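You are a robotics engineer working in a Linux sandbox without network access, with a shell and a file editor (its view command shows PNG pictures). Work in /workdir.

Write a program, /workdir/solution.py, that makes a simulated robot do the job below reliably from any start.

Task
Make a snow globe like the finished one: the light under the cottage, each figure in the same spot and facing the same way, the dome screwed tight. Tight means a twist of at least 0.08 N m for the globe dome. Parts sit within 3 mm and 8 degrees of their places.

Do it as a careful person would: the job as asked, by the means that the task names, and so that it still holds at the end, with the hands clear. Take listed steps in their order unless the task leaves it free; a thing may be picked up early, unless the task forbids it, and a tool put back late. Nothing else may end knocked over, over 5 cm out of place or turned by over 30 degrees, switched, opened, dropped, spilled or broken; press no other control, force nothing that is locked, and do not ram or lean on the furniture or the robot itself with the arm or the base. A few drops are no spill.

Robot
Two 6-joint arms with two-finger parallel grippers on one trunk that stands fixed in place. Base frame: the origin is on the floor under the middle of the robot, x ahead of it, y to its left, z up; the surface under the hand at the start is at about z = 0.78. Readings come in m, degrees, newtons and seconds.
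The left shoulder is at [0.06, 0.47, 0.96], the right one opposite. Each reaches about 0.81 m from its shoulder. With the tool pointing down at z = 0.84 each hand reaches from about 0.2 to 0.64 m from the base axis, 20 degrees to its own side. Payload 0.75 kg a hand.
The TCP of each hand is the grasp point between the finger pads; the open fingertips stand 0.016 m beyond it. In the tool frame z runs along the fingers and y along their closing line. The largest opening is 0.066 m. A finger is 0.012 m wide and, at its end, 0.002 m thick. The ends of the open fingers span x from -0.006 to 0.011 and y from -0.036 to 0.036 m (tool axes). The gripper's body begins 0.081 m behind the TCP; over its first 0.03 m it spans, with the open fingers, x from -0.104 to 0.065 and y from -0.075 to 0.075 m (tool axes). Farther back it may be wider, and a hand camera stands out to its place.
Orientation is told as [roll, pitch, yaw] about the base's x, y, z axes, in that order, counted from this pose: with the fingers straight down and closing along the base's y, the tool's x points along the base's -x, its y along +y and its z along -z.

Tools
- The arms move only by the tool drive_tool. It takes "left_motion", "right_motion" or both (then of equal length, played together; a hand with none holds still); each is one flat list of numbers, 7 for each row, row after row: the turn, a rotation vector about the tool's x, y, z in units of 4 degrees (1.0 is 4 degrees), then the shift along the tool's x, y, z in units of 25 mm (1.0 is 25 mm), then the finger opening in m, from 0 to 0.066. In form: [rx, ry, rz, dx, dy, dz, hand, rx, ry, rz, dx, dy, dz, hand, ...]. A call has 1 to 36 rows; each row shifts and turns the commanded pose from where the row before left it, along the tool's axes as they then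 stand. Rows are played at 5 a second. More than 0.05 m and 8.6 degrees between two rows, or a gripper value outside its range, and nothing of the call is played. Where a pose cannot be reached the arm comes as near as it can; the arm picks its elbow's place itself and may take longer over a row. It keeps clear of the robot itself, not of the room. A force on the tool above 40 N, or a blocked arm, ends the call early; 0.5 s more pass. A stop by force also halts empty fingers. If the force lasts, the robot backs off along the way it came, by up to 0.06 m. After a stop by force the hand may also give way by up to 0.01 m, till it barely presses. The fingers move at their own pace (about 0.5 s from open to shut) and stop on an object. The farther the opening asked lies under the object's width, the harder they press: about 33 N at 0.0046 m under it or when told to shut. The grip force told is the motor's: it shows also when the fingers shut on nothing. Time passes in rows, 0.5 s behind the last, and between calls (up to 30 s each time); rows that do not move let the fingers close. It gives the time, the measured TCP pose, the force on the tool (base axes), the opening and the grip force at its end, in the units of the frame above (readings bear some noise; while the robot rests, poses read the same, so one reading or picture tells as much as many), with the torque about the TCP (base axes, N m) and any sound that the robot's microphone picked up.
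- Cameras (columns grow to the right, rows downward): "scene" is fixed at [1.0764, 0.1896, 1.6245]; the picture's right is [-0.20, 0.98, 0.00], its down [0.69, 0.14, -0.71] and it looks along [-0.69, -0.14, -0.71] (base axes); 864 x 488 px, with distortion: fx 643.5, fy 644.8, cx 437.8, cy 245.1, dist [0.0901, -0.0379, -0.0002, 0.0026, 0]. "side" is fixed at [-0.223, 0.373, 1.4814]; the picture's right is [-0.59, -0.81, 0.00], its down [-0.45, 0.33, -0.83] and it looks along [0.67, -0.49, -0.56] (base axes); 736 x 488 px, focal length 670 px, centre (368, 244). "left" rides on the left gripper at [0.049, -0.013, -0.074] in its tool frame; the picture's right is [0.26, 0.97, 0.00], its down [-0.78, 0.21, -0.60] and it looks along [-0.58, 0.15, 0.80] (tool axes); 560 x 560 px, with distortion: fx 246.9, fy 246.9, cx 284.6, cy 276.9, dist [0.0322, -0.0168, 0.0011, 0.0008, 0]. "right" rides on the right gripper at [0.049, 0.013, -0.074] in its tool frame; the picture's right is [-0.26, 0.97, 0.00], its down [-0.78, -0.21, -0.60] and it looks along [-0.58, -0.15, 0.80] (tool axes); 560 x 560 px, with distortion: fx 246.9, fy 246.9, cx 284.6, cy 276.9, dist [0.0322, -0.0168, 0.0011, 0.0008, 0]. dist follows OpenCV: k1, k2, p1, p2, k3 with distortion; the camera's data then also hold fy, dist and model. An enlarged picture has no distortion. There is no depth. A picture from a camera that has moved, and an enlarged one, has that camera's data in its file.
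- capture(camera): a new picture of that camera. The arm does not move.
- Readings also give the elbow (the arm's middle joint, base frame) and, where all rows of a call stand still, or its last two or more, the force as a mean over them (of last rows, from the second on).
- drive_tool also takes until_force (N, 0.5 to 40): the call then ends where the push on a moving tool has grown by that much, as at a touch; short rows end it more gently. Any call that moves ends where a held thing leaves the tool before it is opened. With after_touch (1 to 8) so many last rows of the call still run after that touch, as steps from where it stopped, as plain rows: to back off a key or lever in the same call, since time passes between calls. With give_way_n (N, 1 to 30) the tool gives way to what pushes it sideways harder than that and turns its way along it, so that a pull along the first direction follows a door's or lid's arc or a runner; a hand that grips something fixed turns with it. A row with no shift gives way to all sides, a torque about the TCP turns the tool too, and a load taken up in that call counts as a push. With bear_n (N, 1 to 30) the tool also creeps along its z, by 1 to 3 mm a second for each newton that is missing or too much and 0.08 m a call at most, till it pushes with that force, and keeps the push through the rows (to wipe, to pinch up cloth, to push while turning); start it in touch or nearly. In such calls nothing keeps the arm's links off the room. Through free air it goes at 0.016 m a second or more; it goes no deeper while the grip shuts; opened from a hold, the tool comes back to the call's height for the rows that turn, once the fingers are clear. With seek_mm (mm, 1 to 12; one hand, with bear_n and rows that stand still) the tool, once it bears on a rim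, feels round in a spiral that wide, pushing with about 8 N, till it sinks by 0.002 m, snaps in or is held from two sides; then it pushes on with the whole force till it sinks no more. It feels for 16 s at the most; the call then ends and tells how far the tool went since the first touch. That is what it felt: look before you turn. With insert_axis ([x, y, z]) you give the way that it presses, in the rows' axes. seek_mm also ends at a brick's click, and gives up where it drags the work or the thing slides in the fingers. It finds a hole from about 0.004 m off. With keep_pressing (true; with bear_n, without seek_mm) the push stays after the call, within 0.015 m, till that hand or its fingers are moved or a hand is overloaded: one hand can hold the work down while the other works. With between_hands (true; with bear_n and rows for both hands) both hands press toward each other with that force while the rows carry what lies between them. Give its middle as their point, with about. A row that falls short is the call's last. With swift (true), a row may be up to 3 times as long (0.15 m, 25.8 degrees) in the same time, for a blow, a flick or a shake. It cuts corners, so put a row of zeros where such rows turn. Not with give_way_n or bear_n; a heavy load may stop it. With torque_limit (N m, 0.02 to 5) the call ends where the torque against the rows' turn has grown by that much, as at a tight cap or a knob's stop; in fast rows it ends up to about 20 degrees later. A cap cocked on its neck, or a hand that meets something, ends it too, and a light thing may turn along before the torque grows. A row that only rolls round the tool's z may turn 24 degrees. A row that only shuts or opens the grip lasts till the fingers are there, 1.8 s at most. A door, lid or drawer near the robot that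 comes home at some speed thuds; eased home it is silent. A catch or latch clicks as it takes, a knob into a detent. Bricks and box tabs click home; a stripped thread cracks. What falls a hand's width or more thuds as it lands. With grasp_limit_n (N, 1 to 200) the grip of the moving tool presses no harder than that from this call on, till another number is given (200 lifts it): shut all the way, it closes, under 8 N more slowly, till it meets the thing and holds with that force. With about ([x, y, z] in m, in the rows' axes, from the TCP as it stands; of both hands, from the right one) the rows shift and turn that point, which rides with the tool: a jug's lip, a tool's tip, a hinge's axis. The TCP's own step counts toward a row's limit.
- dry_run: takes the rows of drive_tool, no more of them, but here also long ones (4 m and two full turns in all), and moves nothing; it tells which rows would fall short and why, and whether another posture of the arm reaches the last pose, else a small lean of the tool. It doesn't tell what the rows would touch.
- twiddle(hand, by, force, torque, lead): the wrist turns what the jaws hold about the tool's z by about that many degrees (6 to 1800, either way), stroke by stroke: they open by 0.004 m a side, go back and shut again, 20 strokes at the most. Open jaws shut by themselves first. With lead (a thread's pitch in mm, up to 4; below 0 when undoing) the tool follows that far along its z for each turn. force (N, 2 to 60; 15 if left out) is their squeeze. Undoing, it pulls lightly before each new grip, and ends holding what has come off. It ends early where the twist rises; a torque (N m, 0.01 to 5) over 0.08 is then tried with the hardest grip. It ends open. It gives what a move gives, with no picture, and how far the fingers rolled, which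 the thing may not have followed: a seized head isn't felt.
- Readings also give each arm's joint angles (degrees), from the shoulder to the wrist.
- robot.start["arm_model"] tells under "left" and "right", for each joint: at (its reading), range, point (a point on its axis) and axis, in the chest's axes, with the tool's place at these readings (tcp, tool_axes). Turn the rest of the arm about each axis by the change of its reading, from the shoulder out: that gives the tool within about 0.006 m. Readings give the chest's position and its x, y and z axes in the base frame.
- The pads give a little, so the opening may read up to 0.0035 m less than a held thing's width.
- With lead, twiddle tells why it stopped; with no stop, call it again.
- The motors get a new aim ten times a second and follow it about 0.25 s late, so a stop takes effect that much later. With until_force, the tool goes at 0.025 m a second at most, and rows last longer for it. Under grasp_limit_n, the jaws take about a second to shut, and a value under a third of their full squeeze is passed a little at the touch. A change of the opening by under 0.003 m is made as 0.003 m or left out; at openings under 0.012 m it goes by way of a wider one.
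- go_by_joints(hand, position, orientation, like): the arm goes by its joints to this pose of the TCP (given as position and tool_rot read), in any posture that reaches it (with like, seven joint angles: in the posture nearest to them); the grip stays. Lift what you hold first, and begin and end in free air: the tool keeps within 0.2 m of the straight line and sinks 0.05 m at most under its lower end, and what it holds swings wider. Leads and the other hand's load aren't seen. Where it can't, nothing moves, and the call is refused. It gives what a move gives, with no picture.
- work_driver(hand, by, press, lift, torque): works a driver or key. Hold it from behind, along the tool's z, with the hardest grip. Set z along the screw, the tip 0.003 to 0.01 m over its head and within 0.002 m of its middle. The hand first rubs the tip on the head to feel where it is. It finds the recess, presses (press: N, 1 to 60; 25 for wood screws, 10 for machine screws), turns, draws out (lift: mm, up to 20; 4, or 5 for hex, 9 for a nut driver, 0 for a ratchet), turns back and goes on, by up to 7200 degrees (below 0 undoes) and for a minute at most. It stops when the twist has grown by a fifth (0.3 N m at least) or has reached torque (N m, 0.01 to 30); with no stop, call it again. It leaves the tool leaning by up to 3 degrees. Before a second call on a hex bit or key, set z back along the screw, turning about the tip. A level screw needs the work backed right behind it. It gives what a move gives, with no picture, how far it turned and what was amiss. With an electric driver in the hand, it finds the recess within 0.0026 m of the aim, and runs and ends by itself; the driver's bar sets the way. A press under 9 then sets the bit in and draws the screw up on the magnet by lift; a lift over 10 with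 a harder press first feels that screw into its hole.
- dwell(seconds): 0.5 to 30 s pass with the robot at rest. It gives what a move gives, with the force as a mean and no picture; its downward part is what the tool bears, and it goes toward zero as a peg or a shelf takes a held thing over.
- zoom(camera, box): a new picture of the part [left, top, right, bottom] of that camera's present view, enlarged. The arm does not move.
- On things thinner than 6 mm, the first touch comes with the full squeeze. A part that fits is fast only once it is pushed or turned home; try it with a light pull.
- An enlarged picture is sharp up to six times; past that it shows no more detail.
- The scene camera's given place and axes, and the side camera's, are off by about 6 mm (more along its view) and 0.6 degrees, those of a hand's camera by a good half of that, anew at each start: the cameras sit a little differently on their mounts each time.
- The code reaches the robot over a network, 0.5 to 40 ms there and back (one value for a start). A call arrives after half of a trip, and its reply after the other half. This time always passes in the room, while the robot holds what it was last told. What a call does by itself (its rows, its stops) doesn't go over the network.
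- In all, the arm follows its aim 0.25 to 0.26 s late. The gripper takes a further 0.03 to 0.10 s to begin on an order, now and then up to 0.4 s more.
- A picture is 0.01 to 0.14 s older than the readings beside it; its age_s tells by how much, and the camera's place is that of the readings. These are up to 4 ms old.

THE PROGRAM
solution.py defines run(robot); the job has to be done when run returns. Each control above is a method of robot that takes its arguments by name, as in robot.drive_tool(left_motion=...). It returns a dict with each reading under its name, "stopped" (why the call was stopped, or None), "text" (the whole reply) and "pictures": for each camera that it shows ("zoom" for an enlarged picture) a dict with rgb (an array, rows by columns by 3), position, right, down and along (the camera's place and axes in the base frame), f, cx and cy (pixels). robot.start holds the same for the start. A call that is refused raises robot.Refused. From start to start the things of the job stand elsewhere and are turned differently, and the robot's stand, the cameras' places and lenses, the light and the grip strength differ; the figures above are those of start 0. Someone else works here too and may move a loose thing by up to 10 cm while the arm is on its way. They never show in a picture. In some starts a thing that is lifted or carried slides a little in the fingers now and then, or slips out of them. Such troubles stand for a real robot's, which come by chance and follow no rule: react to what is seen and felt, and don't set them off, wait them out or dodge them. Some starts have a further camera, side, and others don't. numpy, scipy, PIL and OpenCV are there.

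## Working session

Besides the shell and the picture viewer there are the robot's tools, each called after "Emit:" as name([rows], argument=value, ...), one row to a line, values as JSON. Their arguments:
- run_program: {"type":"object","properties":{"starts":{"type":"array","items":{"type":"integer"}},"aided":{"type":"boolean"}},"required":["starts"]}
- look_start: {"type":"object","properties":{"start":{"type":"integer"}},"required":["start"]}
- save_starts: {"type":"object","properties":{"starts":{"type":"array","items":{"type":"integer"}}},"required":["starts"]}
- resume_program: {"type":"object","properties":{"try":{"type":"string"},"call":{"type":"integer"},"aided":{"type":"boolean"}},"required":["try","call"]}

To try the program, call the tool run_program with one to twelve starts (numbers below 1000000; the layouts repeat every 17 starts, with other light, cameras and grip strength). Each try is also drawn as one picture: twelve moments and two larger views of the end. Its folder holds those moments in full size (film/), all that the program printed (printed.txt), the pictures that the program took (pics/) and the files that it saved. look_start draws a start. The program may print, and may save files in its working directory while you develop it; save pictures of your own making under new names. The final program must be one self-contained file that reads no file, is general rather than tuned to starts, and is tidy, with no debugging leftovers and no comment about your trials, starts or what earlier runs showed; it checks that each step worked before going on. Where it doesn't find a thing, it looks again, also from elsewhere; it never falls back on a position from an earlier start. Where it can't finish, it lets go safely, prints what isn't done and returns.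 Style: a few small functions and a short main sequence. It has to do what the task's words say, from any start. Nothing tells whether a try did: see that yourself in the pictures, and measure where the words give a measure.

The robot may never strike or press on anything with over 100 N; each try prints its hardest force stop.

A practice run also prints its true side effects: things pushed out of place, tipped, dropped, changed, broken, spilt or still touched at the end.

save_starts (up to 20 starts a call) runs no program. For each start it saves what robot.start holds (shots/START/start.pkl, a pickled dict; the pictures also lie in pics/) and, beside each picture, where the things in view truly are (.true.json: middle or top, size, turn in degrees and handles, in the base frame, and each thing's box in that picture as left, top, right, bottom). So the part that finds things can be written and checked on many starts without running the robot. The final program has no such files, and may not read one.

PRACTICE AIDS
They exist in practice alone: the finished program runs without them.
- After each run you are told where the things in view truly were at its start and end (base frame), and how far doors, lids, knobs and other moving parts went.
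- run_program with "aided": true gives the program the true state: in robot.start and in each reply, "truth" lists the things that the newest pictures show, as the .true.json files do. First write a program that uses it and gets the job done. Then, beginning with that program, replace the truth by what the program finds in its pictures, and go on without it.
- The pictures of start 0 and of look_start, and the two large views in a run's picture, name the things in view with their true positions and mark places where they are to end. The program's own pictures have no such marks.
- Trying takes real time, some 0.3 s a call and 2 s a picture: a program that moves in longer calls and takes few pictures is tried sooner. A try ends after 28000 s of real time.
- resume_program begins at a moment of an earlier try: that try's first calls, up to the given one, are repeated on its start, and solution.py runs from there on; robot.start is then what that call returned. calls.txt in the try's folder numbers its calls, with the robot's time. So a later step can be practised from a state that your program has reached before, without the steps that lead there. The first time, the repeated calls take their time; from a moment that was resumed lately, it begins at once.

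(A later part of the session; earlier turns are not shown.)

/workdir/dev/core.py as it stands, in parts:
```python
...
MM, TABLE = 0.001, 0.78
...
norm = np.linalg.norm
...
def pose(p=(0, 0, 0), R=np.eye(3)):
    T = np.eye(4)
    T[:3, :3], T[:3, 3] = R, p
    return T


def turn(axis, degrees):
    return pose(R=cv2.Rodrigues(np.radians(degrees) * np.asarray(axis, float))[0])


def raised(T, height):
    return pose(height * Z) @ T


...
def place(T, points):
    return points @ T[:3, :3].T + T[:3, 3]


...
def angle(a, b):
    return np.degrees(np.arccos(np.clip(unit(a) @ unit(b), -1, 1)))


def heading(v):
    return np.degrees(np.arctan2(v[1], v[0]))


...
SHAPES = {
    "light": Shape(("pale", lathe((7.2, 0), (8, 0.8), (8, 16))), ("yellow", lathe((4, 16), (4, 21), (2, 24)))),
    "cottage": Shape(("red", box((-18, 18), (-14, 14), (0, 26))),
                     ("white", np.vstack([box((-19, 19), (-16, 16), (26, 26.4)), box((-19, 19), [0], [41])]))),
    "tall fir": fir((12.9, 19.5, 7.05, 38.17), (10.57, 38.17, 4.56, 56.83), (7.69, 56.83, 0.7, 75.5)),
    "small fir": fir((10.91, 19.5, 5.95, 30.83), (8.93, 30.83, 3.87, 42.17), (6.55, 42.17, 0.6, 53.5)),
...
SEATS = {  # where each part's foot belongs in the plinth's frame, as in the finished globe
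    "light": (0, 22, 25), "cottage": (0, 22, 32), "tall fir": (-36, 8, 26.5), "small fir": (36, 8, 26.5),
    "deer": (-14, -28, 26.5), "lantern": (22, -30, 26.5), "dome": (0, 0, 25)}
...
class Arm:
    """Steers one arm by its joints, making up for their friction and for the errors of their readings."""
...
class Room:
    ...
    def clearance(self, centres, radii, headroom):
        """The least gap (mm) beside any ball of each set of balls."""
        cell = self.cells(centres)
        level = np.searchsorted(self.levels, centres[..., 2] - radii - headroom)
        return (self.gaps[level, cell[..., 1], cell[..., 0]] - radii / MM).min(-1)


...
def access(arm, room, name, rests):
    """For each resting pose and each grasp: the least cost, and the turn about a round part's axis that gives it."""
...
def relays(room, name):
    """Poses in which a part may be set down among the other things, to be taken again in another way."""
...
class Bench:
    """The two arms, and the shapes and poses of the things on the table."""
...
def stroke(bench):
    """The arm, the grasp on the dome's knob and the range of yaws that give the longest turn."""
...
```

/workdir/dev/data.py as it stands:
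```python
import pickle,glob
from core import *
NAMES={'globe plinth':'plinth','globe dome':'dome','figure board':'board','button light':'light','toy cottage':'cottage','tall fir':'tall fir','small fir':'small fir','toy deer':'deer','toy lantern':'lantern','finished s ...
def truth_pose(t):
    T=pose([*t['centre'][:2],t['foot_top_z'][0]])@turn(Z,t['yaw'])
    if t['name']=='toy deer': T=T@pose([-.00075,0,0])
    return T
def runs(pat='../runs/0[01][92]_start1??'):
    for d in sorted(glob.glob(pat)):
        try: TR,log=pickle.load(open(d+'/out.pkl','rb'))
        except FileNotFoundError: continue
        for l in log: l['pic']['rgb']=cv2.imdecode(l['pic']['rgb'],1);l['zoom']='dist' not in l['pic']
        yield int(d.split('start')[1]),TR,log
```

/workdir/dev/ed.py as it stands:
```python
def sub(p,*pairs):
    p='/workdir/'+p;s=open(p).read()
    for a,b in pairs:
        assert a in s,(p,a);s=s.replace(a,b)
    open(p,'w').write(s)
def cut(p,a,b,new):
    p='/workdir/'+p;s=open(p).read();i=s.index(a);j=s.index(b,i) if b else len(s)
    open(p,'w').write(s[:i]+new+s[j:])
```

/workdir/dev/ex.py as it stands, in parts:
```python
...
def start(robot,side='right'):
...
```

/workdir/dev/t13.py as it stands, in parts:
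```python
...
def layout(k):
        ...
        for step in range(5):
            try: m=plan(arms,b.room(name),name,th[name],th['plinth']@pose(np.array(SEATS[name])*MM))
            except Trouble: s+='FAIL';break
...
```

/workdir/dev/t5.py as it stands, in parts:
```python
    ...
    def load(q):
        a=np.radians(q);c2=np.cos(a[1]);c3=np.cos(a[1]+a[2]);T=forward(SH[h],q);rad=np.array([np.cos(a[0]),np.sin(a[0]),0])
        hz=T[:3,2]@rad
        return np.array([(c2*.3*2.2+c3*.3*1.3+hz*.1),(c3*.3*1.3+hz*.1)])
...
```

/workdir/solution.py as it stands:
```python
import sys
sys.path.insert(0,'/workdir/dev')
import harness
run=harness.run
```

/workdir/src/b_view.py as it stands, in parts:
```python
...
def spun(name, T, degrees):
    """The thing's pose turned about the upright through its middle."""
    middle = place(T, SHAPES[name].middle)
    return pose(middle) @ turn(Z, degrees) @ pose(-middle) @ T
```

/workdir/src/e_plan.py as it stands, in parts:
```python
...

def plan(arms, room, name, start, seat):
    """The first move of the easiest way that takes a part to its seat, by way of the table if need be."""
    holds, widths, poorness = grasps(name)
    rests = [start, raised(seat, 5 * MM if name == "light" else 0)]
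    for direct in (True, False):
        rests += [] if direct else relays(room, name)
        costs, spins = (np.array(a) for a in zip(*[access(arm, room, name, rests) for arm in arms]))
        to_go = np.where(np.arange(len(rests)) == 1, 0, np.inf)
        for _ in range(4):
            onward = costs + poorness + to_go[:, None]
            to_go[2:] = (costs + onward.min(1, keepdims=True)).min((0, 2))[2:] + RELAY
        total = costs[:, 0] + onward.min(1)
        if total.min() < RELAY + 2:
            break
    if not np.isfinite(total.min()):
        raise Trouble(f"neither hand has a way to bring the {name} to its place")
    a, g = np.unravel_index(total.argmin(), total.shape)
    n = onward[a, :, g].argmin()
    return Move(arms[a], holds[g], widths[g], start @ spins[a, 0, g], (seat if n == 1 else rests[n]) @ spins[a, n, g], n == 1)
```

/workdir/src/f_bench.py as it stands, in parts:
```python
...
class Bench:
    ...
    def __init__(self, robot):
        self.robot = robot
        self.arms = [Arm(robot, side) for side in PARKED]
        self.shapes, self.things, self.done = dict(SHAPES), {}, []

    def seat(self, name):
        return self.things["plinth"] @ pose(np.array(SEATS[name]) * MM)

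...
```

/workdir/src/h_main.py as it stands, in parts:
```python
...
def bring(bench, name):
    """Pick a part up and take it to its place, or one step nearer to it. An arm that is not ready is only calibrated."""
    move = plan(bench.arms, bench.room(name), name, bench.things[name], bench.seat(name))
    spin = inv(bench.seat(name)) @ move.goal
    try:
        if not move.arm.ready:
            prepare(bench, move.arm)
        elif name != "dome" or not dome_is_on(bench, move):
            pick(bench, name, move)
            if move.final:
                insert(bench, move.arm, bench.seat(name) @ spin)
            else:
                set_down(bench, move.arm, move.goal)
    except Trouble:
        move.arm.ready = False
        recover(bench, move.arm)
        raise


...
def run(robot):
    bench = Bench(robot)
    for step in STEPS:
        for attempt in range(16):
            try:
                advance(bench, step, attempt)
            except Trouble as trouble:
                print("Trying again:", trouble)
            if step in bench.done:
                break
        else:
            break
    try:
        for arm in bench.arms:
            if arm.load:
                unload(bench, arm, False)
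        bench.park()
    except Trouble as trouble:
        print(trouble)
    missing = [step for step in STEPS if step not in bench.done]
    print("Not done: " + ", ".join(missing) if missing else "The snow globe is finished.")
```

```bash
cd /workdir/dev; cat > /tmp/e.py <<'E'
from ed import *
sub('src/e_plan.py',
('def plan(arms, room, name, start, seat):\n    """The first move of the easiest way that takes a part to its seat, by way of the table if need be."""\n',
 'def plan(arms, room, name, start, seat, failed):\n    """The first move of the easiest way that takes a part to its seat, by way of the table if need be.\n    Grasps like those of the moves that have failed count as harder."""\n'),
('''        to_go = np.where(np.arange(len(rests)) == 1, 0, np.inf)
''','''        for move in failed:
            costs[arms.index(move.arm)] += 1.5 * ((holds * move.grasp)[:, :3, :3].sum((1, 2)) > 2.9)
        to_go = np.where(np.arange(len(rests)) == 1, 0, np.inf)
'''))
sub('src/f_bench.py',
('''        self.shapes, self.things, self.done = dict(SHAPES), {}, []
''','''        self.shapes, self.things, self.done = dict(SHAPES), {}, []
        self.failed = collections.defaultdict(list)     # for each part, the moves that went wrong
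'''))
sub('src/h_main.py',
('bench.things[name], bench.seat(name))\n','bench.things[name], bench.seat(name), bench.failed[name])\n'),
('''        move.arm.ready = False
        recover''','''        bench.failed[name].append(move)
        move.arm.ready = False
        recover'''),
('range(16)','range(24)'))
sub('dev/t13.py',("th['plinth']@pose(np.array(SEATS[name])*MM))","th['plinth']@pose(np.array(SEATS[name])*MM),[])"))
E
PYTHONPATH=. python3 /tmp/e.py; python3 build.py; (python3 t17.py 102 103 104 105 106 107 108 109 > /tmp/a.txt 2>&1 & python3 t17.py 110 111 112 113 114 115 116 117 118 > /tmp/b.txt 2>&1; wait); cat /tmp/a.txt /tmp/b.txt | cut -c1-330
```

```text
102 28s pli -5,-10 67(71,46) | sam 56(57,11) | dom 58(53,20) | boa 85(86,36) | cot 99(97,33) | tal 83(76,30) | sma 89(82,21) | lan 71(86,38) | dee 69(68,52) | lig -8,-12 89(76,46)
103 27s pli 25,-6 66(68,43) | sam 28,-16 51(52,14) | dom 71(72,71) | boa 88(86,86) | cot 94(88,28) | tal 91(88,27) | sma 77(80,14) | lan 72(77,25) | dee 74(77,38) | lig 23,-8 86(82,42)
104 27s pli 3,-6 58(51,44) | sam 56(56,15) | dom 68(67,67) | boa 83(83,35) | cot 99(98,32) | tal 90(94,21) | sma 59(62,9) | lan 64(73,73) | dee 72(68,66) | lig -0,-3 83(80,32)
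105 24s pli -11,6 68(69,44) | sam 56(56,8) | dom 61(58,58) | boa 88(87,35) | cot 98(96,32) | tal 85(80,31) | sma 87(84,20) | lan 78(86,41) | dee 74(72,42) | lig -12,7 85(74,42)
106 25s pli -1,5 62(57,49) | sam 58(58,7) | dom 65(67,21) | boa 92(92,36) | cot 99(98,26) | tal 93(92,29) | sma 90(91,17) | lan 78(89,32) | dee 78(70,39) | lig -1,4 86(83,31)
107 24s pli -3,-17 67(70,46) | sam 56(57,56) | dom 57(54,54) | boa 91(85,23) | cot 98(94,29) | tal 89(81,33) | sma 85(82,21) | lan 68(81,40) | dee 72(67,34) | lig -7,-20 91(91,22)
108 26s pli -7,-2 69(72,46) | sam 59(59,7) | dom 67(64,20) | boa 93(91,91) | cot 100(98,40) | tal 85(80,50) | sma 80(62,16) | lan 76(86,34) | dee 77(41,31) | lig -9,-3 89(82,34)
110 28s pli -3,-7 61(61,17) | sam 33(34,34) | dom 58(56,56) | boa 72(70,30) | cot 89(89,16) | tal 88(86,36) | sma 89(86,7) | lan 84(86,26) | dee 78(68,67) | lig -3,-6 82(81,11)
113 30s pli 12,-6 70(70,43) | sam 59(59,58) | dom 67(65,19) | boa 80(81,24) | cot 100(96,26) | tal 89(83,26) | sma 85(71,19) | lan 86(82,32) | dee 76(51,45) | lig 12,-6 88(83,24)
114 29s pli 14,-12 64(66,19) | sam 43(43,43) | dom 69(66,66) | boa 86(86,86) | cot 94(93,29) | tal 93(88,30) | sma 89(84,11) | lan 80(89,23) | dee 70(44,36) | lig 12,-11 68(71,18)
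116 26s pli 4,-4 68(71,19) | sam 49(49,49) | dom 65(64,64) | boa 85(79,79) | cot 98(97,30) | tal 88(90,31) | sma 89(86,10) | lan 70(73,34) | dee 81(78,40) | lig 2,-4 84(75,36)
117 32s pli 16,-6 69(72,16) | sam 62(65,65) | dom 65(68,21) | boa 91(85,35) | cot DZ11 94(79,33) | tal 74(54,33) | sma 81(70,15) | lan 87(82,31) | dee 77(63,40) | lig 20,-6 81(70,26)
118 29s pli -12,16 67(73,18) | sam -18,25 51(53,52) | dom 61(61,25) | boa 78(76,28) | cot DZ11 92(76,34) | tal 87(83,48) | sma 70(43,21) | lan 67(70,33) | dee 79(73,52) | lig -9,11 93(79,31)
```

```bash
cd /workdir/dev; cat > t46.py <<'E'
"""planner after one part is displaced at random"""
import sys,time,types,pickle
from t13 import *
st=pickle.load(open('../shots/0/start.pkl','rb'))
arms=[Arm(types.SimpleNamespace(start=st),s) for s in('left','right')]
rng=np.random.default_rng(int(sys.argv[1]));t0=time.time();n=bad=0
ORDER=['light','cottage','deer','small fir','lantern','tall fir','dome']
while time.time()-t0<float(sys.argv[2]):
    k=rng.integers(17);th=layout(k)
    if 'sample' not in th: th['sample']=pose(th['dome'][:3,3]-[0,.175,0])
    if len(th)<10: continue
    b=Bench.__new__(Bench);b.things=th;b.shapes=SHAPES;b.done=[]
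    i=rng.choice([0,1,3,5,6]);name=ORDER[i]
    for o in ORDER[:i]: th[o]=b.seat(o)
    room=b.room(name);T=th[name]
    if place(T,SHAPES[name].corners)[:,2].min()>TABLE+.004: continue
    for _ in range(100):
        a=rng.uniform(0,7);U=pose(rng.uniform(.04,.1)*np.array([np.cos(a),np.sin(a),0]))@spun(name,T,rng.uniform(-30,30))
        c=place(U,SHAPES[name].corners);c[:,2]=TABLE
        if room.clearance(c[None],0,-MM)[0]>10 and c[:,0].min()>.25 and c[:,0].max()<.6: break
    else: continue
    th[name]=U;n+=1
    try: plan(arms,room,name,U,b.seat(name),[])
    except Trouble:
        bad+=1;near=sorted((round(norm((V-U)[:2,3]),3),o) for o,V in th.items() if o!=name)[:3]
        print(k,name,U[:3,3].round(3).tolist(),'clear',room.clearance(c[None],0,-MM)[0],near,flush=True)
print(n,bad)
E
(python3 t46.py 1 200 > /tmp/a.txt 2>&1 & python3 t46.py 2 200 > /tmp/b.txt 2>&1; wait); cat /tmp/a.txt /tmp/b.txt | cut -c1-200
```

```text
280 0
256 0
```

```bash
cd /workdir; cp dev/core.py solution.py; cp solution.py dev/sol_048.py; python3 -m pyflakes solution.py 2>&1 | head
cat > dev/judge.py <<'E'
"""judge the end state of the last batch from the reply's true places (paste the 'at the end' lines on stdin)"""
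import sys,re,numpy as np
S={'button light':(0,22,37),'toy cottage':(0,22,52.5),'tall fir':(-36,8,64.2),'small fir':(36,8,53.2),'toy deer':(-13.3,-28,50),'toy lantern':(22,-30,59.2),'globe dome':(0,0,95.5)}
for line in sys.stdin:
    th={m[0].strip():(np.array(eval(m[1]))*1e3,float(m[2])) for m in re.findall(r'([a-z ]+) middle (\[[^]]*\]), turned (-?[\d.]+)',line)}
    if 'globe plinth' not in th: continue
    p,a=th['globe plinth'];c,s=np.cos(np.radians(a)),np.sin(np.radians(a));R=np.array([[c,-s,0],[s,c,0],[0,0,1]]);p[2]=780
    print(*[f"{n.split()[-2 if 'fir' in n else -1]} {np.linalg.norm(R.T@(th[n][0]-p)-v):.1f}"+(f"/{(th[n][1]-a+180)%360-180:.0f}deg" if n in('toy cottage','toy deer') else '') if n in th else n+' unseen' for n,v in S.items()],sep=' | ')
E
```

```text
python3.13: No module named pyflakes
```

Emit:
run_program(starts=[212,223,224,225])

```text
start 212: the program ran to its end; ended at 1091 s after 641 calls; force stops 0; side effects: none; picture: runs/048_start212/film.png
truly, at the start (base frame, m): globe plinth middle [0.491, -0.079, 0.798], turned -86.0 degrees; button light middle [0.364, 0.091, 0.792], turned -138.0 degrees; toy cottage middle [0.511, 0.065, 0.816], turned 50.0 degrees; tall fir middle [0.615, 0.081, 0.818], turned 163.0 degrees; small fir middle [0.435, -0.216, 0.807], turned -156.0 degrees; toy deer middle [0.421, 0.117, 0.81], turned -91.0 degrees; toy lantern middle [0.492, 0.172, 0.819], turned -91.0 degrees; globe dome middle [0.528, -0.245, 0.85], turned 177.0 degrees; figure board middle [0.456, 0.118, 0.788], turned -91.0 degrees; finished snow globe middle [0.45, -0.431, 0.863], turned -71.0 degrees
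truly, at the end (base frame, m): globe plinth middle [0.492, -0.09, 0.798], turned -98.0 degrees; button light middle [0.513, -0.092, 0.817], turned -173.0 degrees; toy cottage middle [0.513, -0.092, 0.832], turned -98.0 degrees; tall fir middle [0.504, -0.055, 0.844], turned 129.0 degrees; small fir middle [0.494, -0.126, 0.833], turned -114.0 degrees; toy deer middle [0.466, -0.072, 0.83], turned -98.0 degrees; toy lantern middle [0.459, -0.107, 0.839], turned -19.0 degrees; globe dome middle [0.492, -0.09, 0.876], turned 59.0 degrees; finished snow globe middle [0.45, -0.431, 0.863], turned -71.0 degrees; soft dusting brush middle [0.624, -0.36, 0.785], turned -87.0 degrees
Trying again: the cottage is not where it was
The snow globe is finished.

start 223: the program ran to its end; ended at 872 s after 451 calls; force stops 0; side effects: none; picture: runs/048_start223/film.png
truly, at the start (base frame, m): globe plinth middle [0.489, -0.247, 0.798], turned -113.0 degrees; button light middle [0.468, 0.052, 0.792], turned -103.0 degrees; toy cottage middle [0.355, 0.048, 0.8], turned 28.0 degrees; tall fir middle [0.364, -0.167, 0.818], turned -7.0 degrees; small fir middle [0.39, -0.402, 0.807], turned 33.0 degrees; toy deer middle [0.415, -0.051, 0.81], turned -90.0 degrees; toy lantern middle [0.485, 0.005, 0.819], turned -90.0 degrees; globe dome middle [0.511, -0.416, 0.85], turned -90.0 degrees; finished snow globe middle [0.454, -0.564, 0.863], turned -91.0 degrees; figure board middle [0.45, -0.05, 0.788], turned -90.0 degrees; soft dusting brush middle [0.624, -0.51, 0.785], turned -87.0 degrees; flat paintbrush middle [0.659, -0.5, 0.785], turned -82.0 degrees; small sorting dish middle [0.725, -0.39, 0.793], turned -90.0 degrees; paste spatula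 middle [0.776, -0.206, 0.787], turned -147.0 degrees
truly, at the end (base frame, m): globe plinth middle [0.489, -0.245, 0.798], turned -125.0 degrees; button light middle [0.507, -0.257, 0.817], turned -139.0 degrees; toy cottage middle [0.507, -0.257, 0.832], turned -125.0 degrees; tall fir middle [0.516, -0.22, 0.844], turned -124.0 degrees; small fir middle [0.475, -0.278, 0.833], turned 95.0 degrees; toy deer middle [0.473, -0.218, 0.83], turned -125.0 degrees; toy lantern middle [0.452, -0.245, 0.839], turned -140.0 degrees; globe dome middle [0.489, -0.245, 0.876], turned 48.0 degrees; finished snow globe middle [0.454, -0.564, 0.863], turned -91.0 degrees; soft dusting brush middle [0.624, -0.51, 0.785], turned -87.0 degrees; flat paintbrush middle [0.659, -0.5, 0.785], turned -82.0 degrees
The snow globe is finished.

start 224: the program ran to its end; ended at 804 s after 460 calls; force stops 0; side effects: none; picture: runs/048_start224/film.png
truly, at the start (base frame, m): globe plinth middle [0.365, -0.176, 0.798], turned 180.0 degrees; button light middle [0.481, -0.04, 0.792], turned 101.0 degrees; toy cottage middle [0.472, 0.112, 0.8], turned -68.0 degrees; tall fir middle [0.409, 0.251, 0.818], turned -139.0 degrees; small fir middle [0.461, -0.266, 0.807], turned -163.0 degrees; toy deer middle [0.312, 0.026, 0.81], turned -88.0 degrees; toy lantern middle [0.38, 0.085, 0.819], turned -88.0 degrees; globe dome middle [0.344, -0.337, 0.85], turned -13.0 degrees; figure board middle [0.347, 0.028, 0.788], turned -88.0 degrees; finished snow globe middle [0.327, -0.503, 0.863], turned -85.0 degrees; soft dusting brush middle [0.524, -0.41, 0.785], turned -87.0 degrees; clear wrapper middle [0.587, -0.028, 0.785], its own corners [[0.553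, -0.024, 0.78], [0.561, -0.049, 0.78], [0.62, -0.025, 0.78], [0.615, -0.011, 0.781]], 72% lying open; flat paintbrush middle [0.559, -0.4, 0.785], turned -82.0 degrees; small sorting dish middle [0.625, -0.29, 0.793], turned -90.0 degrees; fox card middle [0.579, 0.277, 0.781], turned -48.0 degrees; paste spatula middle [0.676, -0.106, 0.787], turned -147.0 degrees
truly, at the end (base frame, m): globe plinth middle [0.365, -0.172, 0.798], turned 176.0 degrees; button light middle [0.364, -0.193, 0.817], turned 14.0 degrees; toy cottage middle [0.364, -0.193, 0.832], turned 177.0 degrees; tall fir middle [0.4, -0.182, 0.844], turned -66.0 degrees; small fir middle [0.329, -0.177, 0.833], turned 26.0 degrees; toy deer middle [0.38, -0.145, 0.83], turned 176.0 degrees; toy lantern middle [0.345, -0.141, 0.839], turned 163.0 degrees; globe dome middle [0.365, -0.172, 0.876], turned -64.0 degrees; finished snow globe middle [0.327, -0.503, 0.863], turned -85.0 degrees; soft dusting brush middle [0.524, -0.41, 0.785], turned -87.0 degrees; flat paintbrush middle [0.559, -0.4, 0.785], turned -82.0 degrees; foam tape roll middle [0.599, 0.459, 0.785], turned -90.0 degrees; paper hat cutout middle [0.576, 0.378, 0.781], turned 101.0 degrees; greeting card middle [0.58, 0.63, 0.78], turned -84.0 degrees; paper poinsettia middle [0.614, 0.395, 0.78], turned 63.0 degrees; paper poinsettia middle [0.631, 0.411, 0.781], turned -15.0 degrees
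The snow globe is finished.

start 225: the program ran to its end; ended at 693 s after 406 calls; force stops 0; side effects: none; picture: runs/048_start225/film.png
truly, at the start (base frame, m): globe plinth middle [0.38, -0.177, 0.798], turned -93.0 degrees; button light middle [0.461, -0.064, 0.792], turned 62.0 degrees; toy cottage middle [0.368, 0.146, 0.8], turned -46.0 degrees; tall fir middle [0.502, -0.263, 0.818], turned -57.0 degrees; small fir middle [0.513, -0.187, 0.807], turned 140.0 degrees; toy deer middle [0.332, 0.012, 0.81], turned -89.0 degrees; toy lantern middle [0.401, 0.069, 0.819], turned -89.0 degrees; globe dome middle [0.334, -0.36, 0.85], turned 131.0 degrees; figure board middle [0.367, 0.013, 0.788], turned -89.0 degrees; fox card middle [0.579, 0.227, 0.781], turned -48.0 degrees; frosted paper sprig middle [0.604, 0.251, 0.78], turned 45.0 degrees; paper deer cutout middle [0.627, 0.232, 0.781], turned 23.0 degrees; paper hat cutout middle [0.576, 0.328, 0.781], turned 101.0 degrees; clear wrapper middle [0.587, -0.078, 0.785], its own corners [[0.553, -0.074, 0.78], [0.561, -0.098, 0.78], [0.62, -0.075, 0.78], [0.615, -0.061, 0.781]], 72% lying open; paper baubles cutout middle [0.627, 0.307, 0.782], turned -131.0 degrees; paper leaf middle [0.658, 0.25, 0.781], turned -129.0 degrees
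truly, at the end (base frame, m): globe plinth middle [0.383, -0.171, 0.798], turned -100.0 degrees; button light middle [0.405, -0.174, 0.817], turned 5.0 degrees; toy cottage middle [0.405, -0.174, 0.832], turned -100.0 degrees; tall fir middle [0.397, -0.137, 0.844], turned -83.0 degrees; small fir middle [0.385, -0.207, 0.833], turned 118.0 degrees; toy deer middle [0.358, -0.152, 0.83], turned -100.0 degrees; toy lantern middle [0.35, -0.187, 0.839], turned -121.0 degrees; globe dome middle [0.383, -0.171, 0.876], turned 57.0 degrees; finished snow globe middle [0.395, -0.548, 0.863], turned -75.0 degrees; soft dusting brush middle [0.524, -0.46, 0.785], turned -87.0 degrees; flat paintbrush middle [0.559, -0.45, 0.785], turned -82.0 degrees; greeting card middle [0.58, 0.58, 0.78], turned -84.0 degrees; foam tape roll middle [0.599, 0.41, 0.785], turned -90.0 degrees; paper hat cutout middle [0.576, 0.328, 0.781], turned 101.0 degrees; plywood sledge shape middle [0.611, 0.342, 0.783], turned 70.0 degrees; paper poinsettia middle [0.614, 0.345, 0.78], turned 63.0 degrees
The snow globe is finished.
```

```bash
cd /workdir/dev; python3 judge.py <<'E'
globe plinth middle [0.492, -0.09, 0.798], turned -98.0 degrees; button light middle [0.513, -0.092, 0.817], turned -173.0 degrees; toy cottage middle [0.513, -0.092, 0.832], turned -98.0 degrees; tall fir middle [0.504, -0.055, 0.844], turned 129.0 degrees; small fir middle [0.494, -0.126, 0.833], turned -114.0 degrees; toy deer middle [0.466, -0.072, 0.83], turned -98.0 degrees; toy lantern middle [0.459, -0.107, 0.839], turned -19.0 degrees; globe dome middle [0.492, -0.09, 0.876], turned 59.0 degrees
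globe plinth middle [0.489, -0.245, 0.798], turned -125.0 degrees; button light middle [0.507, -0.257, 0.817], turned -139.0 degrees; toy cottage middle [0.507, -0.257, 0.832], turned -125.0 degrees; tall fir middle [0.516, -0.22, 0.844], turned -124.0 degrees; small fir middle [0.475, -0.278, 0.833], turned 95.0 degrees; toy deer middle [0.473, -0.218, 0.83], turned -125.0 degrees; toy lantern middle [0.452, -0.245, 0.839], turned -140.0 degrees; globe dome middle [0.489, -0.245, 0.876], turned 48.0 degrees
globe plinth middle [0.365, -0.172, 0.798], turned 176.0 degrees; button light middle [0.364, -0.193, 0.817], turned 14.0 degrees; toy cottage middle [0.364, -0.193, 0.832], turned 177.0 degrees; tall fir middle [0.4, -0.182, 0.844], turned -66.0 degrees; small fir middle [0.329, -0.177, 0.833], turned 26.0 degrees; toy deer middle [0.38, -0.145, 0.83], turned 176.0 degrees; toy lantern middle [0.345, -0.141, 0.839], turned 163.0 degrees; globe dome middle [0.365, -0.172, 0.876], turned -64.0 degrees
globe plinth middle [0.383, -0.171, 0.798], turned -100.0 degrees; button light middle [0.405, -0.174, 0.817], turned 5.0 degrees; toy cottage middle [0.405, -0.174, 0.832], turned -100.0 degrees; tall fir middle [0.397, -0.137, 0.844], turned -83.0 degrees; small fir middle [0.385, -0.207, 0.833], turned 118.0 degrees; toy deer middle [0.358, -0.152, 0.83], turned -100.0 degrees; toy lantern middle [0.35, -0.187, 0.839], turned -121.0 degrees; globe dome middle [0.383, -0.171, 0.876], turned 57.0 degrees
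E
python3 - <<'E'
from t13 import *
for k in range(17):
    th=layout(k)
    print(k,*[f"{n[:3]} {th[n][0,3]:.2f},{th[n][1,3]:.2f}"+(f" y{heading(th[n][:,0]):.0f}" if n in('plinth','cottage','board') else '')+(' L' if th[n][2,2]<.9 else '') for n in('plinth','dome','sample','board','light','cottage','tall fir','small fir') if n in th],sep=' | ')
E
```

```text
light 1.3 | cottage 1.4/0deg | tall 1.1 | small 1.2 | deer 0.9/0deg | lantern 0.7 | dome 0.5
light 0.6 | cottage 0.8/0deg | tall 0.3 | small 1.1 | deer 0.7/0deg | lantern 0.9 | dome 0.5
light 1.1 | cottage 1.2/1deg | tall 0.6 | small 0.7 | deer 0.2/0deg | lantern 0.5 | dome 0.5
light 0.9 | cottage 1.0/0deg | tall 0.2 | small 0.9 | deer 1.1/0deg | lantern 0.6 | dome 0.5
0 | pli 0.50,-0.14 y-16 | dom 0.39,-0.32 | sam 0.40,-0.50 | boa 0.40,0.06 y-93 | lig 0.37,-0.12 | cot 0.36,-0.20 y93 | tal 0.56,0.00 | sma 0.43,0.19
1 | pli 0.43,-0.13 y-92 | dom 0.40,-0.31 | sam 0.37,-0.49 | boa 0.32,0.05 y-91 | lig 0.29,-0.18 | cot 0.36,-0.01 y164 | tal 0.48,-0.03 | sma 0.42,0.09
2 | pli 0.49,-0.25 y-113 | dom 0.51,-0.42 | sam 0.45,-0.56 | boa 0.45,-0.05 y-90 | lig 0.47,0.05 | cot 0.35,0.05 y28 | tal 0.36,-0.17 | sma 0.39,-0.40
3 | pli 0.36,-0.18 y180 | dom 0.34,-0.34 | sam 0.33,-0.50 | boa 0.35,0.03 y-88 | lig 0.48,-0.04 | cot 0.47,0.11 y-68 | tal 0.41,0.25 | sma 0.46,-0.27
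4 | pli 0.38,-0.18 y-93 | dom 0.33,-0.36 | boa 0.37,0.01 y-89 | lig 0.46,-0.06 | cot 0.37,0.15 y-46 | tal 0.50,-0.26 | sma 0.51,-0.19
5 | pli 0.48,-0.12 y102 | dom 0.36,-0.27 | sam 0.46,-0.43 | boa 0.38,0.09 y-85 | lig 0.32,-0.17 | cot 0.50,0.07 y-76 | tal 0.34,-0.05 | sma 0.46,0.20
6 | pli 0.40,-0.07 y89 | dom 0.37,-0.26 | sam 0.38,-0.44 | boa 0.34,0.10 y-92 | lig 0.29,-0.05 | cot 0.23,0.10 y-37 | tal 0.51,-0.01 | sma 0.55,0.12
7 | pli 0.37,-0.14 y-1 | dom 0.39,-0.31 | boa 0.35,0.05 y-90 | lig 0.44,0.12 | cot 0.47,0.07 y-61 | tal 0.35,0.19 | sma 0.31,0.25
8 | pli 0.49,-0.08 y-86 | dom 0.53,-0.24 | sam 0.45,-0.43 | boa 0.46,0.12 y-91 | lig 0.36,0.09 | cot 0.51,0.07 y50 | tal 0.61,0.08 | sma 0.43,-0.22
9 | pli 0.45,-0.10 y-86 | dom 0.45,-0.28 | sam 0.46,-0.46 | boa 0.40,0.10 y-90 | lig 0.49,0.13 | cot 0.49,0.20 y-84 | tal 0.35,0.25 | sma 0.32,-0.02
10 | pli 0.32,-0.20 y2 | dom 0.35,-0.39 | boa 0.36,0.03 y-83 | lig 0.40,0.15 | cot 0.26,0.12 y-162 | tal 0.47,-0.02 | sma 0.34,-0.09
11 | pli 0.35,-0.05 y-79 | dom 0.38,-0.21 | boa 0.35,0.15 y-90 | lig 0.25,0.28 | cot 0.36,0.12 y-133 | tal 0.27,0.15 | sma 0.50,0.16
12 | pli 0.46,-0.08 y8 | dom 0.36,-0.25 | sam 0.41,-0.42 | boa 0.36,0.11 y-91 | lig 0.30,0.03 | cot 0.26,0.01 y74 | tal 0.48,0.06 | sma 0.27,-0.08
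13 | pli 0.43,-0.14 y-96 | dom 0.35,-0.32 | boa 0.34,0.07 y-91 | lig 0.46,0.07 | cot 0.33,0.15 y-50 | tal 0.30,-0.10 | sma 0.50,0.09
14 | pli 0.36,-0.16 y21 | dom 0.34,-0.32 | boa 0.34,0.05 y-98 | lig 0.47,0.05 | cot 0.45,0.13 y-128 | tal 0.37,0.05 | sma 0.45,-0.02
15 | pli 0.38,-0.14 y-91 | dom 0.37,-0.32 | sam 0.38,-0.50 | boa 0.35,0.07 y-92 | lig 0.26,0.12 | cot 0.31,0.24 y1 L | tal 0.46,0.03 | sma 0.27,-0.05
16 | pli 0.34,-0.07 y102 | dom 0.35,-0.23 | boa 0.36,0.20 y-90 | lig 0.41,0.11 | cot 0.28,0.14 y-171 L | tal 0.50,0.07 | sma 0.26,0.26
```

View /workdir/runs/048_start212/film.png

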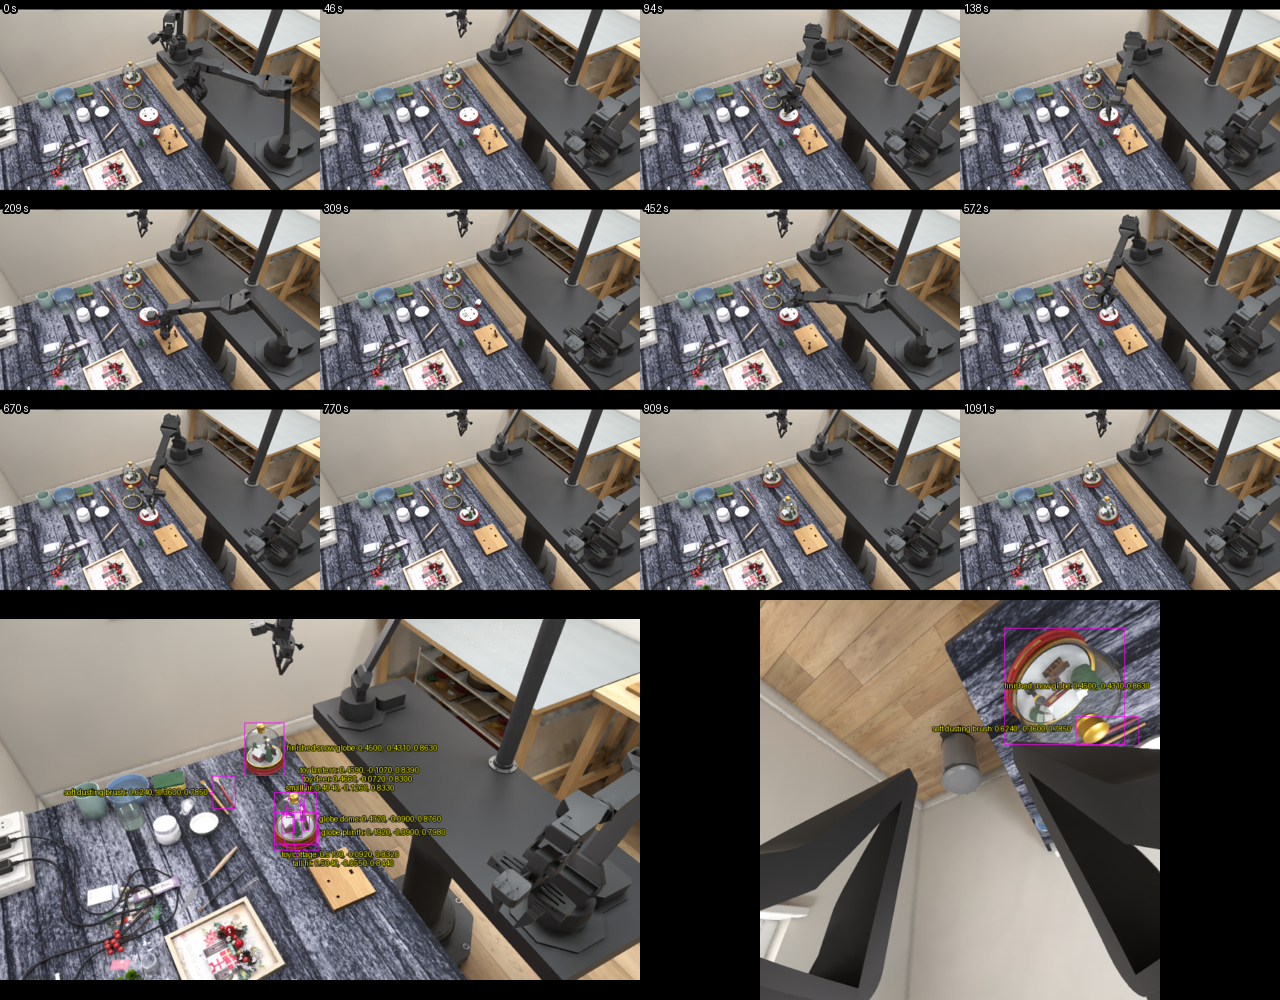

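```bash
cd /workdir/dev; cat > t47.py <<'E'
"""planner over shifted layouts with random turns"""
import sys,time,types,pickle
from t13 import *
st=pickle.load(open('../shots/0/start.pkl','rb'))
arms=[Arm(types.SimpleNamespace(start=st),s) for s in('left','right')]
rng=np.random.default_rng(int(sys.argv[1]));t0=time.time();n=bad=0
ORDER=['light','cottage','deer','small fir','lantern','tall fir','dome']
while time.time()-t0<float(sys.argv[2]):
    k=rng.integers(17);th=layout(k)
    if 'sample' not in th: th['sample']=pose(th['dome'][:3,3]-[0,.175,0])
    d=np.r_[rng.uniform(.32,.54),rng.uniform(-.26,-.02),TABLE]-th['plinth'][:3,3]
    if abs(d).max()>.11 or min(T[0,3] for T in th.values())+d[0]<.22: continue
    th={n:pose(d)@T for n,T in th.items()}
    th['plinth']=th['plinth']@turn(Z,rng.uniform(0,360));th['cottage']=spun('cottage',th['cottage'],rng.uniform(0,360))
    b=Bench.__new__(Bench);b.things=th;b.shapes=SHAPES;b.done=[];out=[];fail=False;p=th['plinth']
    for name in ORDER:
        s=name[:3]+':'
        for step in range(6):
            try: m=plan(arms,b.room(name),name,th[name],b.seat(name),[])
            except Trouble: s+=f'FAIL{th[name][:2,3].round(2).tolist()}';fail=True;th[name]=b.seat(name);break
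            l=[np.degrees(np.arctan2(-T[2,0],-T[2,2])) for T in(m.start@m.grasp,m.goal@m.grasp)]
            s+=f'{m.arm.side[0]}{l[0]:.0f}'+(f'>{l[1]:.0f}' if abs(l[0]-l[1])>2 else '')+' ';th[name]=m.goal
            if m.final: break
        out.append(s.strip())
    b.arms=arms;th['dome']=raised(b.seat('dome'),.0065);a,g,y=stroke(b);out.append(f'screw {a.side[0]}{angle(g[:3,2],-Z):.0f} {12*len(y)-12}')
    n+=1;fail|=len(y)<4;bad+=fail
    print('BAD' if fail else 'ok',k,f'pl {p[0,3]:.2f},{p[1,3]:.2f} y{heading(p[:,0]):.0f} r {min(norm(p[:2,3]-a.shoulder[:2]) for a in arms):.3f}',*out,flush=True)
print('total',n,bad)
E
(python3 t47.py 1 400 > /tmp/a.txt 2>&1 & python3 t47.py 2 400 > /tmp/b.txt 2>&1; wait); grep -h total /tmp/a.txt /tmp/b.txt; cat /tmp/a.txt /tmp/b.txt | grep BAD | sort -k7 | cut -c1-220 | head -40; echo; cat /tmp/a.txt /tmp/b.txt | grep ^ok | sort -k7 | tail -12| cut -c1-220
```

```text
total 62 8
total 62 15
BAD 14 pl 0.42,-0.15 y-111 r 0.477 lig:l20 r10 cot:FAIL[0.51, 0.13] dee:r20 sma:r30 lan:r50 tal:r30 dom:r10 screw r0 300
BAD 10 pl 0.41,-0.14 y-144 r 0.483 lig:l10 r10 cot:l50 dee:l20 r-0 sma:r10 lan:l40 tal:FAIL[0.55, 0.04] dom:r10 screw r0 300
BAD 7 pl 0.47,-0.20 y-84 r 0.486 lig:FAIL[0.54, 0.06] cot:FAIL[0.57, 0.01] dee:r20 sma:l10 r50 r-10 lan:r30 tal:r40 dom:r10 screw r0 300
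BAD 10 pl 0.37,-0.09 y-158 r 0.487 lig:l40 cot:l-0 l40 dee:l10 r10 sma:r20 lan:l30 tal:FAIL[0.51, 0.08] dom:r10 screw r0 300
BAD 16 pl 0.38,-0.09 y-173 r 0.498 lig:l-0 r10 cot:l17>-34 l-26>60 r10 dee:l10 r10 sma:l30 lan:l20 tal:FAIL[0.54, 0.04] dom:r10 screw r0 300
BAD 7 pl 0.39,-0.09 y37 r 0.505 lig:l30 cot:l30 dee:r-20 sma:l40 lan:FAIL[0.41, 0.16] tal:FAIL[0.37, 0.24] dom:r10 screw r0 300
BAD 16 pl 0.40,-0.08 y126 r 0.516 lig:l-0 r10 cot:l37>-14 r56>-30 dee:l30 sma:l20 lan:l30 tal:FAIL[0.56, 0.05] dom:r10 screw r0 300
BAD 3 pl 0.42,-0.10 y145 r 0.517 lig:l40 cot:l40 dee:r40 sma:r10 lan:l30 tal:FAIL[0.46, 0.33] dom:r10 screw r0 300
BAD 14 pl 0.39,-0.06 y54 r 0.520 lig:l20 cot:l20 dee:FAIL[0.33, 0.15] sma:l30 lan:FAIL[0.41, 0.2] tal:r40 dom:r20 screw r0 300
BAD 15 pl 0.42,-0.09 y-52 r 0.523 lig:l40 cot:l-7>44 l-36>50 r-0 dee:l30 sma:r10 lan:FAIL[0.43, 0.17] tal:l30 dom:r20 screw r0 300
BAD 6 pl 0.49,-0.16 y80 r 0.532 lig:r10 cot:r10 dee:r20 r10 sma:l50 r-0 lan:r40 r-10 tal:FAIL[0.6, -0.1] dom:r20 screw r0 300
BAD 2 pl 0.53,-0.20 y118 r 0.539 lig:l20 r10 cot:r30 dee:FAIL[0.45, -0.0] sma:r20 lan:r40 r-10 tal:r10 dom:r20 screw r0 300
BAD 16 pl 0.44,-0.09 y171 r 0.540 lig:l-10 r10 cot:l-17>34 l-26>60 r10 dee:l10 r20 sma:l30 lan:l30 tal:FAIL[0.61, 0.04] dom:r20 screw r0 300
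BAD 11 pl 0.36,-0.02 y-166 r 0.541 lig:l20 cot:l20 dee:l10 sma:l20 lan:l10 tal:FAIL[0.28, 0.17] dom:r20 screw r0 300
BAD 7 pl 0.39,-0.03 y38 r 0.545 lig:l10 cot:l20 dee:l30 r20 sma:l40 lan:FAIL[0.4, 0.21] tal:l-20 dom:r20 screw r0 300
BAD 4 pl 0.47,-0.08 y2 r 0.561 lig:l40 cot:l40 dee:r40 r10 sma:FAIL[0.6, -0.09] lan:l50 r20 tal:r20 dom:r20 screw r8 132
BAD 3 pl 0.45,-0.07 y47 r 0.563 lig:l30 cot:l30 dee:r50 r-0 sma:r-20 lan:FAIL[0.47, 0.19] tal:FAIL[0.5, 0.36] dom:r20 screw r8 132
BAD 15 pl 0.46,-0.07 y32 r 0.568 lig:l30 cot:l37>-14 l-46>40 dee:l20 r10 sma:r-20 lan:FAIL[0.47, 0.2] tal:l20 l60 dom:r30 screw r12 132
BAD 9 pl 0.48,-0.05 y-46 r 0.597 lig:l30 cot:l20 r30 dee:l30 sma:r20 lan:l40 tal:l30 dom:r30 screw l0 -12
BAD 13 pl 0.52,-0.07 y-91 r 0.611 lig:l50 cot:l30 r40 dee:l50 sma:l40 r20 lan:l40 r20 tal:l50 dom:r30 screw l0 -12
BAD 13 pl 0.52,-0.06 y28 r 0.615 lig:l40 cot:l40 dee:l30 r20 sma:FAIL[0.59, 0.16] lan:l30 r20 tal:r20 dom:r30 screw l0 -12
BAD 1 pl 0.50,-0.04 y147 r 0.616 lig:r20 cot:l40 dee:l40 sma:l30 lan:l30 tal:l30 r-20 dom:r30 screw l0 -12
BAD 5 pl 0.51,-0.03 y110 r 0.623 lig:r20 cot:l10 l40 dee:l10 l50 sma:l30 lan:l40 tal:r30 dom:r40 screw l0 -12

ok 5 pl 0.48,-0.11 y-10 r 0.554 lig:r20 cot:r40 dee:r30 r10 sma:l30 r30 lan:r50 tal:r20 dom:r20 screw r4 156
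ok 6 pl 0.42,-0.05 y-157 r 0.556 lig:r10 cot:l30 dee:r30 sma:l30 lan:l20 tal:l30 r10 dom:r20 screw r4 156
ok 8 pl 0.42,-0.04 y-145 r 0.558 lig:r30 cot:l30 dee:r40 sma:r20 lan:l30 tal:l40 r20 dom:r20 screw r4 132
ok 6 pl 0.41,-0.03 y-37 r 0.559 lig:r10 cot:l20 dee:l20 sma:l20 r20 lan:l20 r20 tal:l30 dom:r20 screw r4 132
ok 6 pl 0.43,-0.05 y8 r 0.564 lig:r10 cot:l30 dee:l10 r10 sma:l20 r20 lan:l30 r20 tal:l30 dom:r20 screw r8 132
ok 12 pl 0.50,-0.11 y-119 r 0.565 lig:r10 cot:r20 dee:r30 sma:r10 lan:l20 r20 tal:l30 r-20 dom:r20 screw r8 132
ok 0 pl 0.48,-0.08 y-26 r 0.568 lig:r20 cot:r20 dee:l20 r10 sma:l20 r30 lan:l10 r20 tal:l30 dom:r30 screw r12 132
ok 1 pl 0.43,-0.02 y-106 r 0.577 lig:r20 cot:l10 r20 dee:l20 sma:l10 r10 lan:l20 tal:l30 dom:r30 screw r12 108
ok 8 pl 0.46,-0.06 y127 r 0.577 lig:r30 cot:l30 dee:l40 sma:r30 lan:l30 tal:l50 r-10 dom:r30 screw r12 108
ok 5 pl 0.45,-0.03 y-93 r 0.587 lig:r20 cot:l40 dee:l20 sma:l10 r10 lan:l-20 tal:l30 dom:r30 screw r18 108
ok 12 pl 0.45,-0.03 y-73 r 0.588 lig:r20 cot:r30 dee:l20 sma:r20 lan:l10 r20 tal:l20 dom:r30 screw r18 108
ok 0 pl 0.49,-0.06 y-79 r 0.590 lig:r20 cot:r40 dee:l40 sma:l10 r20 lan:l10 r20 tal:l30 dom:r30 screw r18 108
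```

```bash
cd /workdir/dev; python3 - <<'E'
s=open('t47.py').read()
s=s.replace("""except Trouble: s+=f'FAIL{th[name][:2,3].round(2).tolist()}';fail=True""","""except Trouble:
                room=b.room(name);c=np.array([access(a,room,name,[th[name],raised(b.seat(name),.005*(name=='light'))])[0] for a in arms])
                s+=f'FAIL{th[name][:2,3].round(2).tolist()} pick{np.isfinite(c[:,0]).sum(1)} seat{np.isfinite(c[:,1]).sum(1)} relays{len(relays(room,name))}';fail=True""")
s=s.replace("th['plinth']@turn(Z,rng.uniform(0,360))","th['plinth']@turn(Z,90*rng.integers(4)+rng.uniform(-25,25)-heading(th['plinth'][:,0]))")
open('t47.py','w').write(s)
E
(python3 t47.py 3 400 > /tmp/a.txt 2>&1 & python3 t47.py 4 400 > /tmp/b.txt 2>&1; wait); grep -h total /tmp/a.txt /tmp/b.txt; cat /tmp/a.txt /tmp/b.txt | grep BAD | sort -k7 | sed -E 's/ [a-z]{3}:([lr][-0-9>]+ ?)+/ /g; s/ +/ /g' | cut -c1-220 | head -40
```

```text
total 68 13
total 61 11
BAD 7 pl 0.38,-0.15 y84 r 0.458 cot:r40 sma:l40 tal:FAIL[0.37, 0.18] pick[24 7] seat[ 0 14] relays72 screw r0 300
BAD 3 pl 0.46,-0.20 y69 r 0.478 cot:l30 r40 sma:r-0 tal:FAIL[0.5, 0.22] pick[24 0] seat[ 0 13] relays54 screw r0 300
BAD 7 pl 0.43,-0.16 y94 r 0.488 cot:r50 r20 sma:l40 lan:FAIL[0.45, 0.09] pick[19 9] seat[0 8] relays54 tal:FAIL[0.41, 0.17] pick[24 2] seat[ 0 10] relays72 screw r0 300
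BAD 7 pl 0.40,-0.10 y-170 r 0.498 cot:l20 l40 sma:l40 tal:FAIL[0.38, 0.22] pick[24 0] seat[0 8] relays72 screw r0 300
BAD 9 pl 0.47,-0.18 y75 r 0.499 cot:FAIL[0.5, 0.11] pick[40 0] seat[ 0 84] relays704 sma:r-0 tal:r40 r10 screw r0 300
BAD 15 pl 0.45,-0.14 y-179 r 0.512 cot:l-7>44 l-36>50 r10 sma:r10 tal:FAIL[0.53, 0.03] pick[15 5] seat[ 0 10] relays27 screw r0 300
BAD 14 pl 0.37,-0.05 y8 r 0.519 cot:l20 sma:l-20 lan:FAIL[0.39, 0.21] pick[19 0] seat[ 0 22] relays27 dom:r20 screw r0 300
BAD 3 pl 0.47,-0.13 y24 r 0.529 cot:l20 l40 sma:r-10 lan:FAIL[0.48, 0.13] pick[19 1] seat[0 9] relays108 tal:FAIL[0.51, 0.29] pick[24 0] seat[ 0 28] relays54 screw r0 300
BAD 15 pl 0.44,-0.07 y85 r 0.547 cot:l-7>44 l-36>50 sma:l30 lan:FAIL[0.45, 0.19] pick[19 0] seat[0 7] relays36 tal:FAIL[0.52, 0.09] pick[22 0] seat[ 0 11] relays27 screw r0 300
BAD 9 pl 0.52,-0.18 y-23 r 0.547 cot:FAIL[0.56, 0.11] pick[8 0] seat[ 0 45] relays704 sma:r20 tal:r50 screw r0 300
BAD 14 pl 0.45,-0.08 y92 r 0.549 cot:l10 l40 sma:l40 tal:FAIL[0.46, 0.12] pick[23 4] seat[ 0 14] relays27 screw r0 300
BAD 8 pl 0.51,-0.15 y-165 r 0.555 cot:r40 r10 sma:r20 tal:FAIL[0.64, 0.01] pick[2 0] seat[0 4] relays72 screw r4 156
BAD 13 pl 0.44,-0.05 y7 r 0.562 cot:l30 sma:FAIL[0.51, 0.17] pick[24 0] seat[0 0] relays144 tal:r20 screw r8 132
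BAD 15 pl 0.44,-0.05 y4 r 0.566 cot:l-7>44 l-46>40 sma:l30 lan:FAIL[0.45, 0.22] pick[19 0] seat[ 0 11] relays36 dom:r20 screw r12 132
BAD 15 pl 0.48,-0.08 y97 r 0.569 cot:l17>-34 l-36>50 r10 sma:r-10 lan:FAIL[0.48, 0.18] pick[19 0] seat[0 4] relays36 tal:FAIL[0.56, 0.09] pick[16 0] seat[ 0 13] relays27 screw r12 132
BAD 8 pl 0.51,-0.12 y-25 r 0.569 cot:r40 r30 sma:r20 lan:FAIL[0.51, 0.13] pick[19 0] seat[ 0 19] relays117 dom:r30 screw r12 132
BAD 1 pl 0.46,-0.03 y-95 r 0.595 cot:l10 r30 sma:l10 r10 tal:l30 screw l0 -12
BAD 13 pl 0.52,-0.09 y-168 r 0.596 cot:l30 r40 r20 sma:l40 r10 tal:r20 screw l0 -12
BAD 5 pl 0.53,-0.10 y162 r 0.596 cot:l40 r20 sma:l40 r20 tal:r20 screw l0 -12
BAD 6 pl 0.49,-0.05 y-166 r 0.599 cot:l40 sma:l40 tal:l40 r30 screw l0 -12
BAD 0 pl 0.49,-0.03 y65 r 0.611 cot:r10 r20 sma:l30 tal:l20 r20 screw l0 -12
BAD 13 pl 0.49,-0.03 y-80 r 0.613 cot:l40 sma:l20 r20 tal:l30 screw l0 -12
BAD 13 pl 0.51,-0.04 y69 r 0.625 cot:l10 l40 sma:l40 tal:r20 screw l0 -12
BAD 9 pl 0.52,-0.04 y-172 r 0.631 cot:l20 r30 sma:r20 tal:FAIL[0.42, 0.31] pick[24 0] seat[0 0] relays54 screw l0 -12
```

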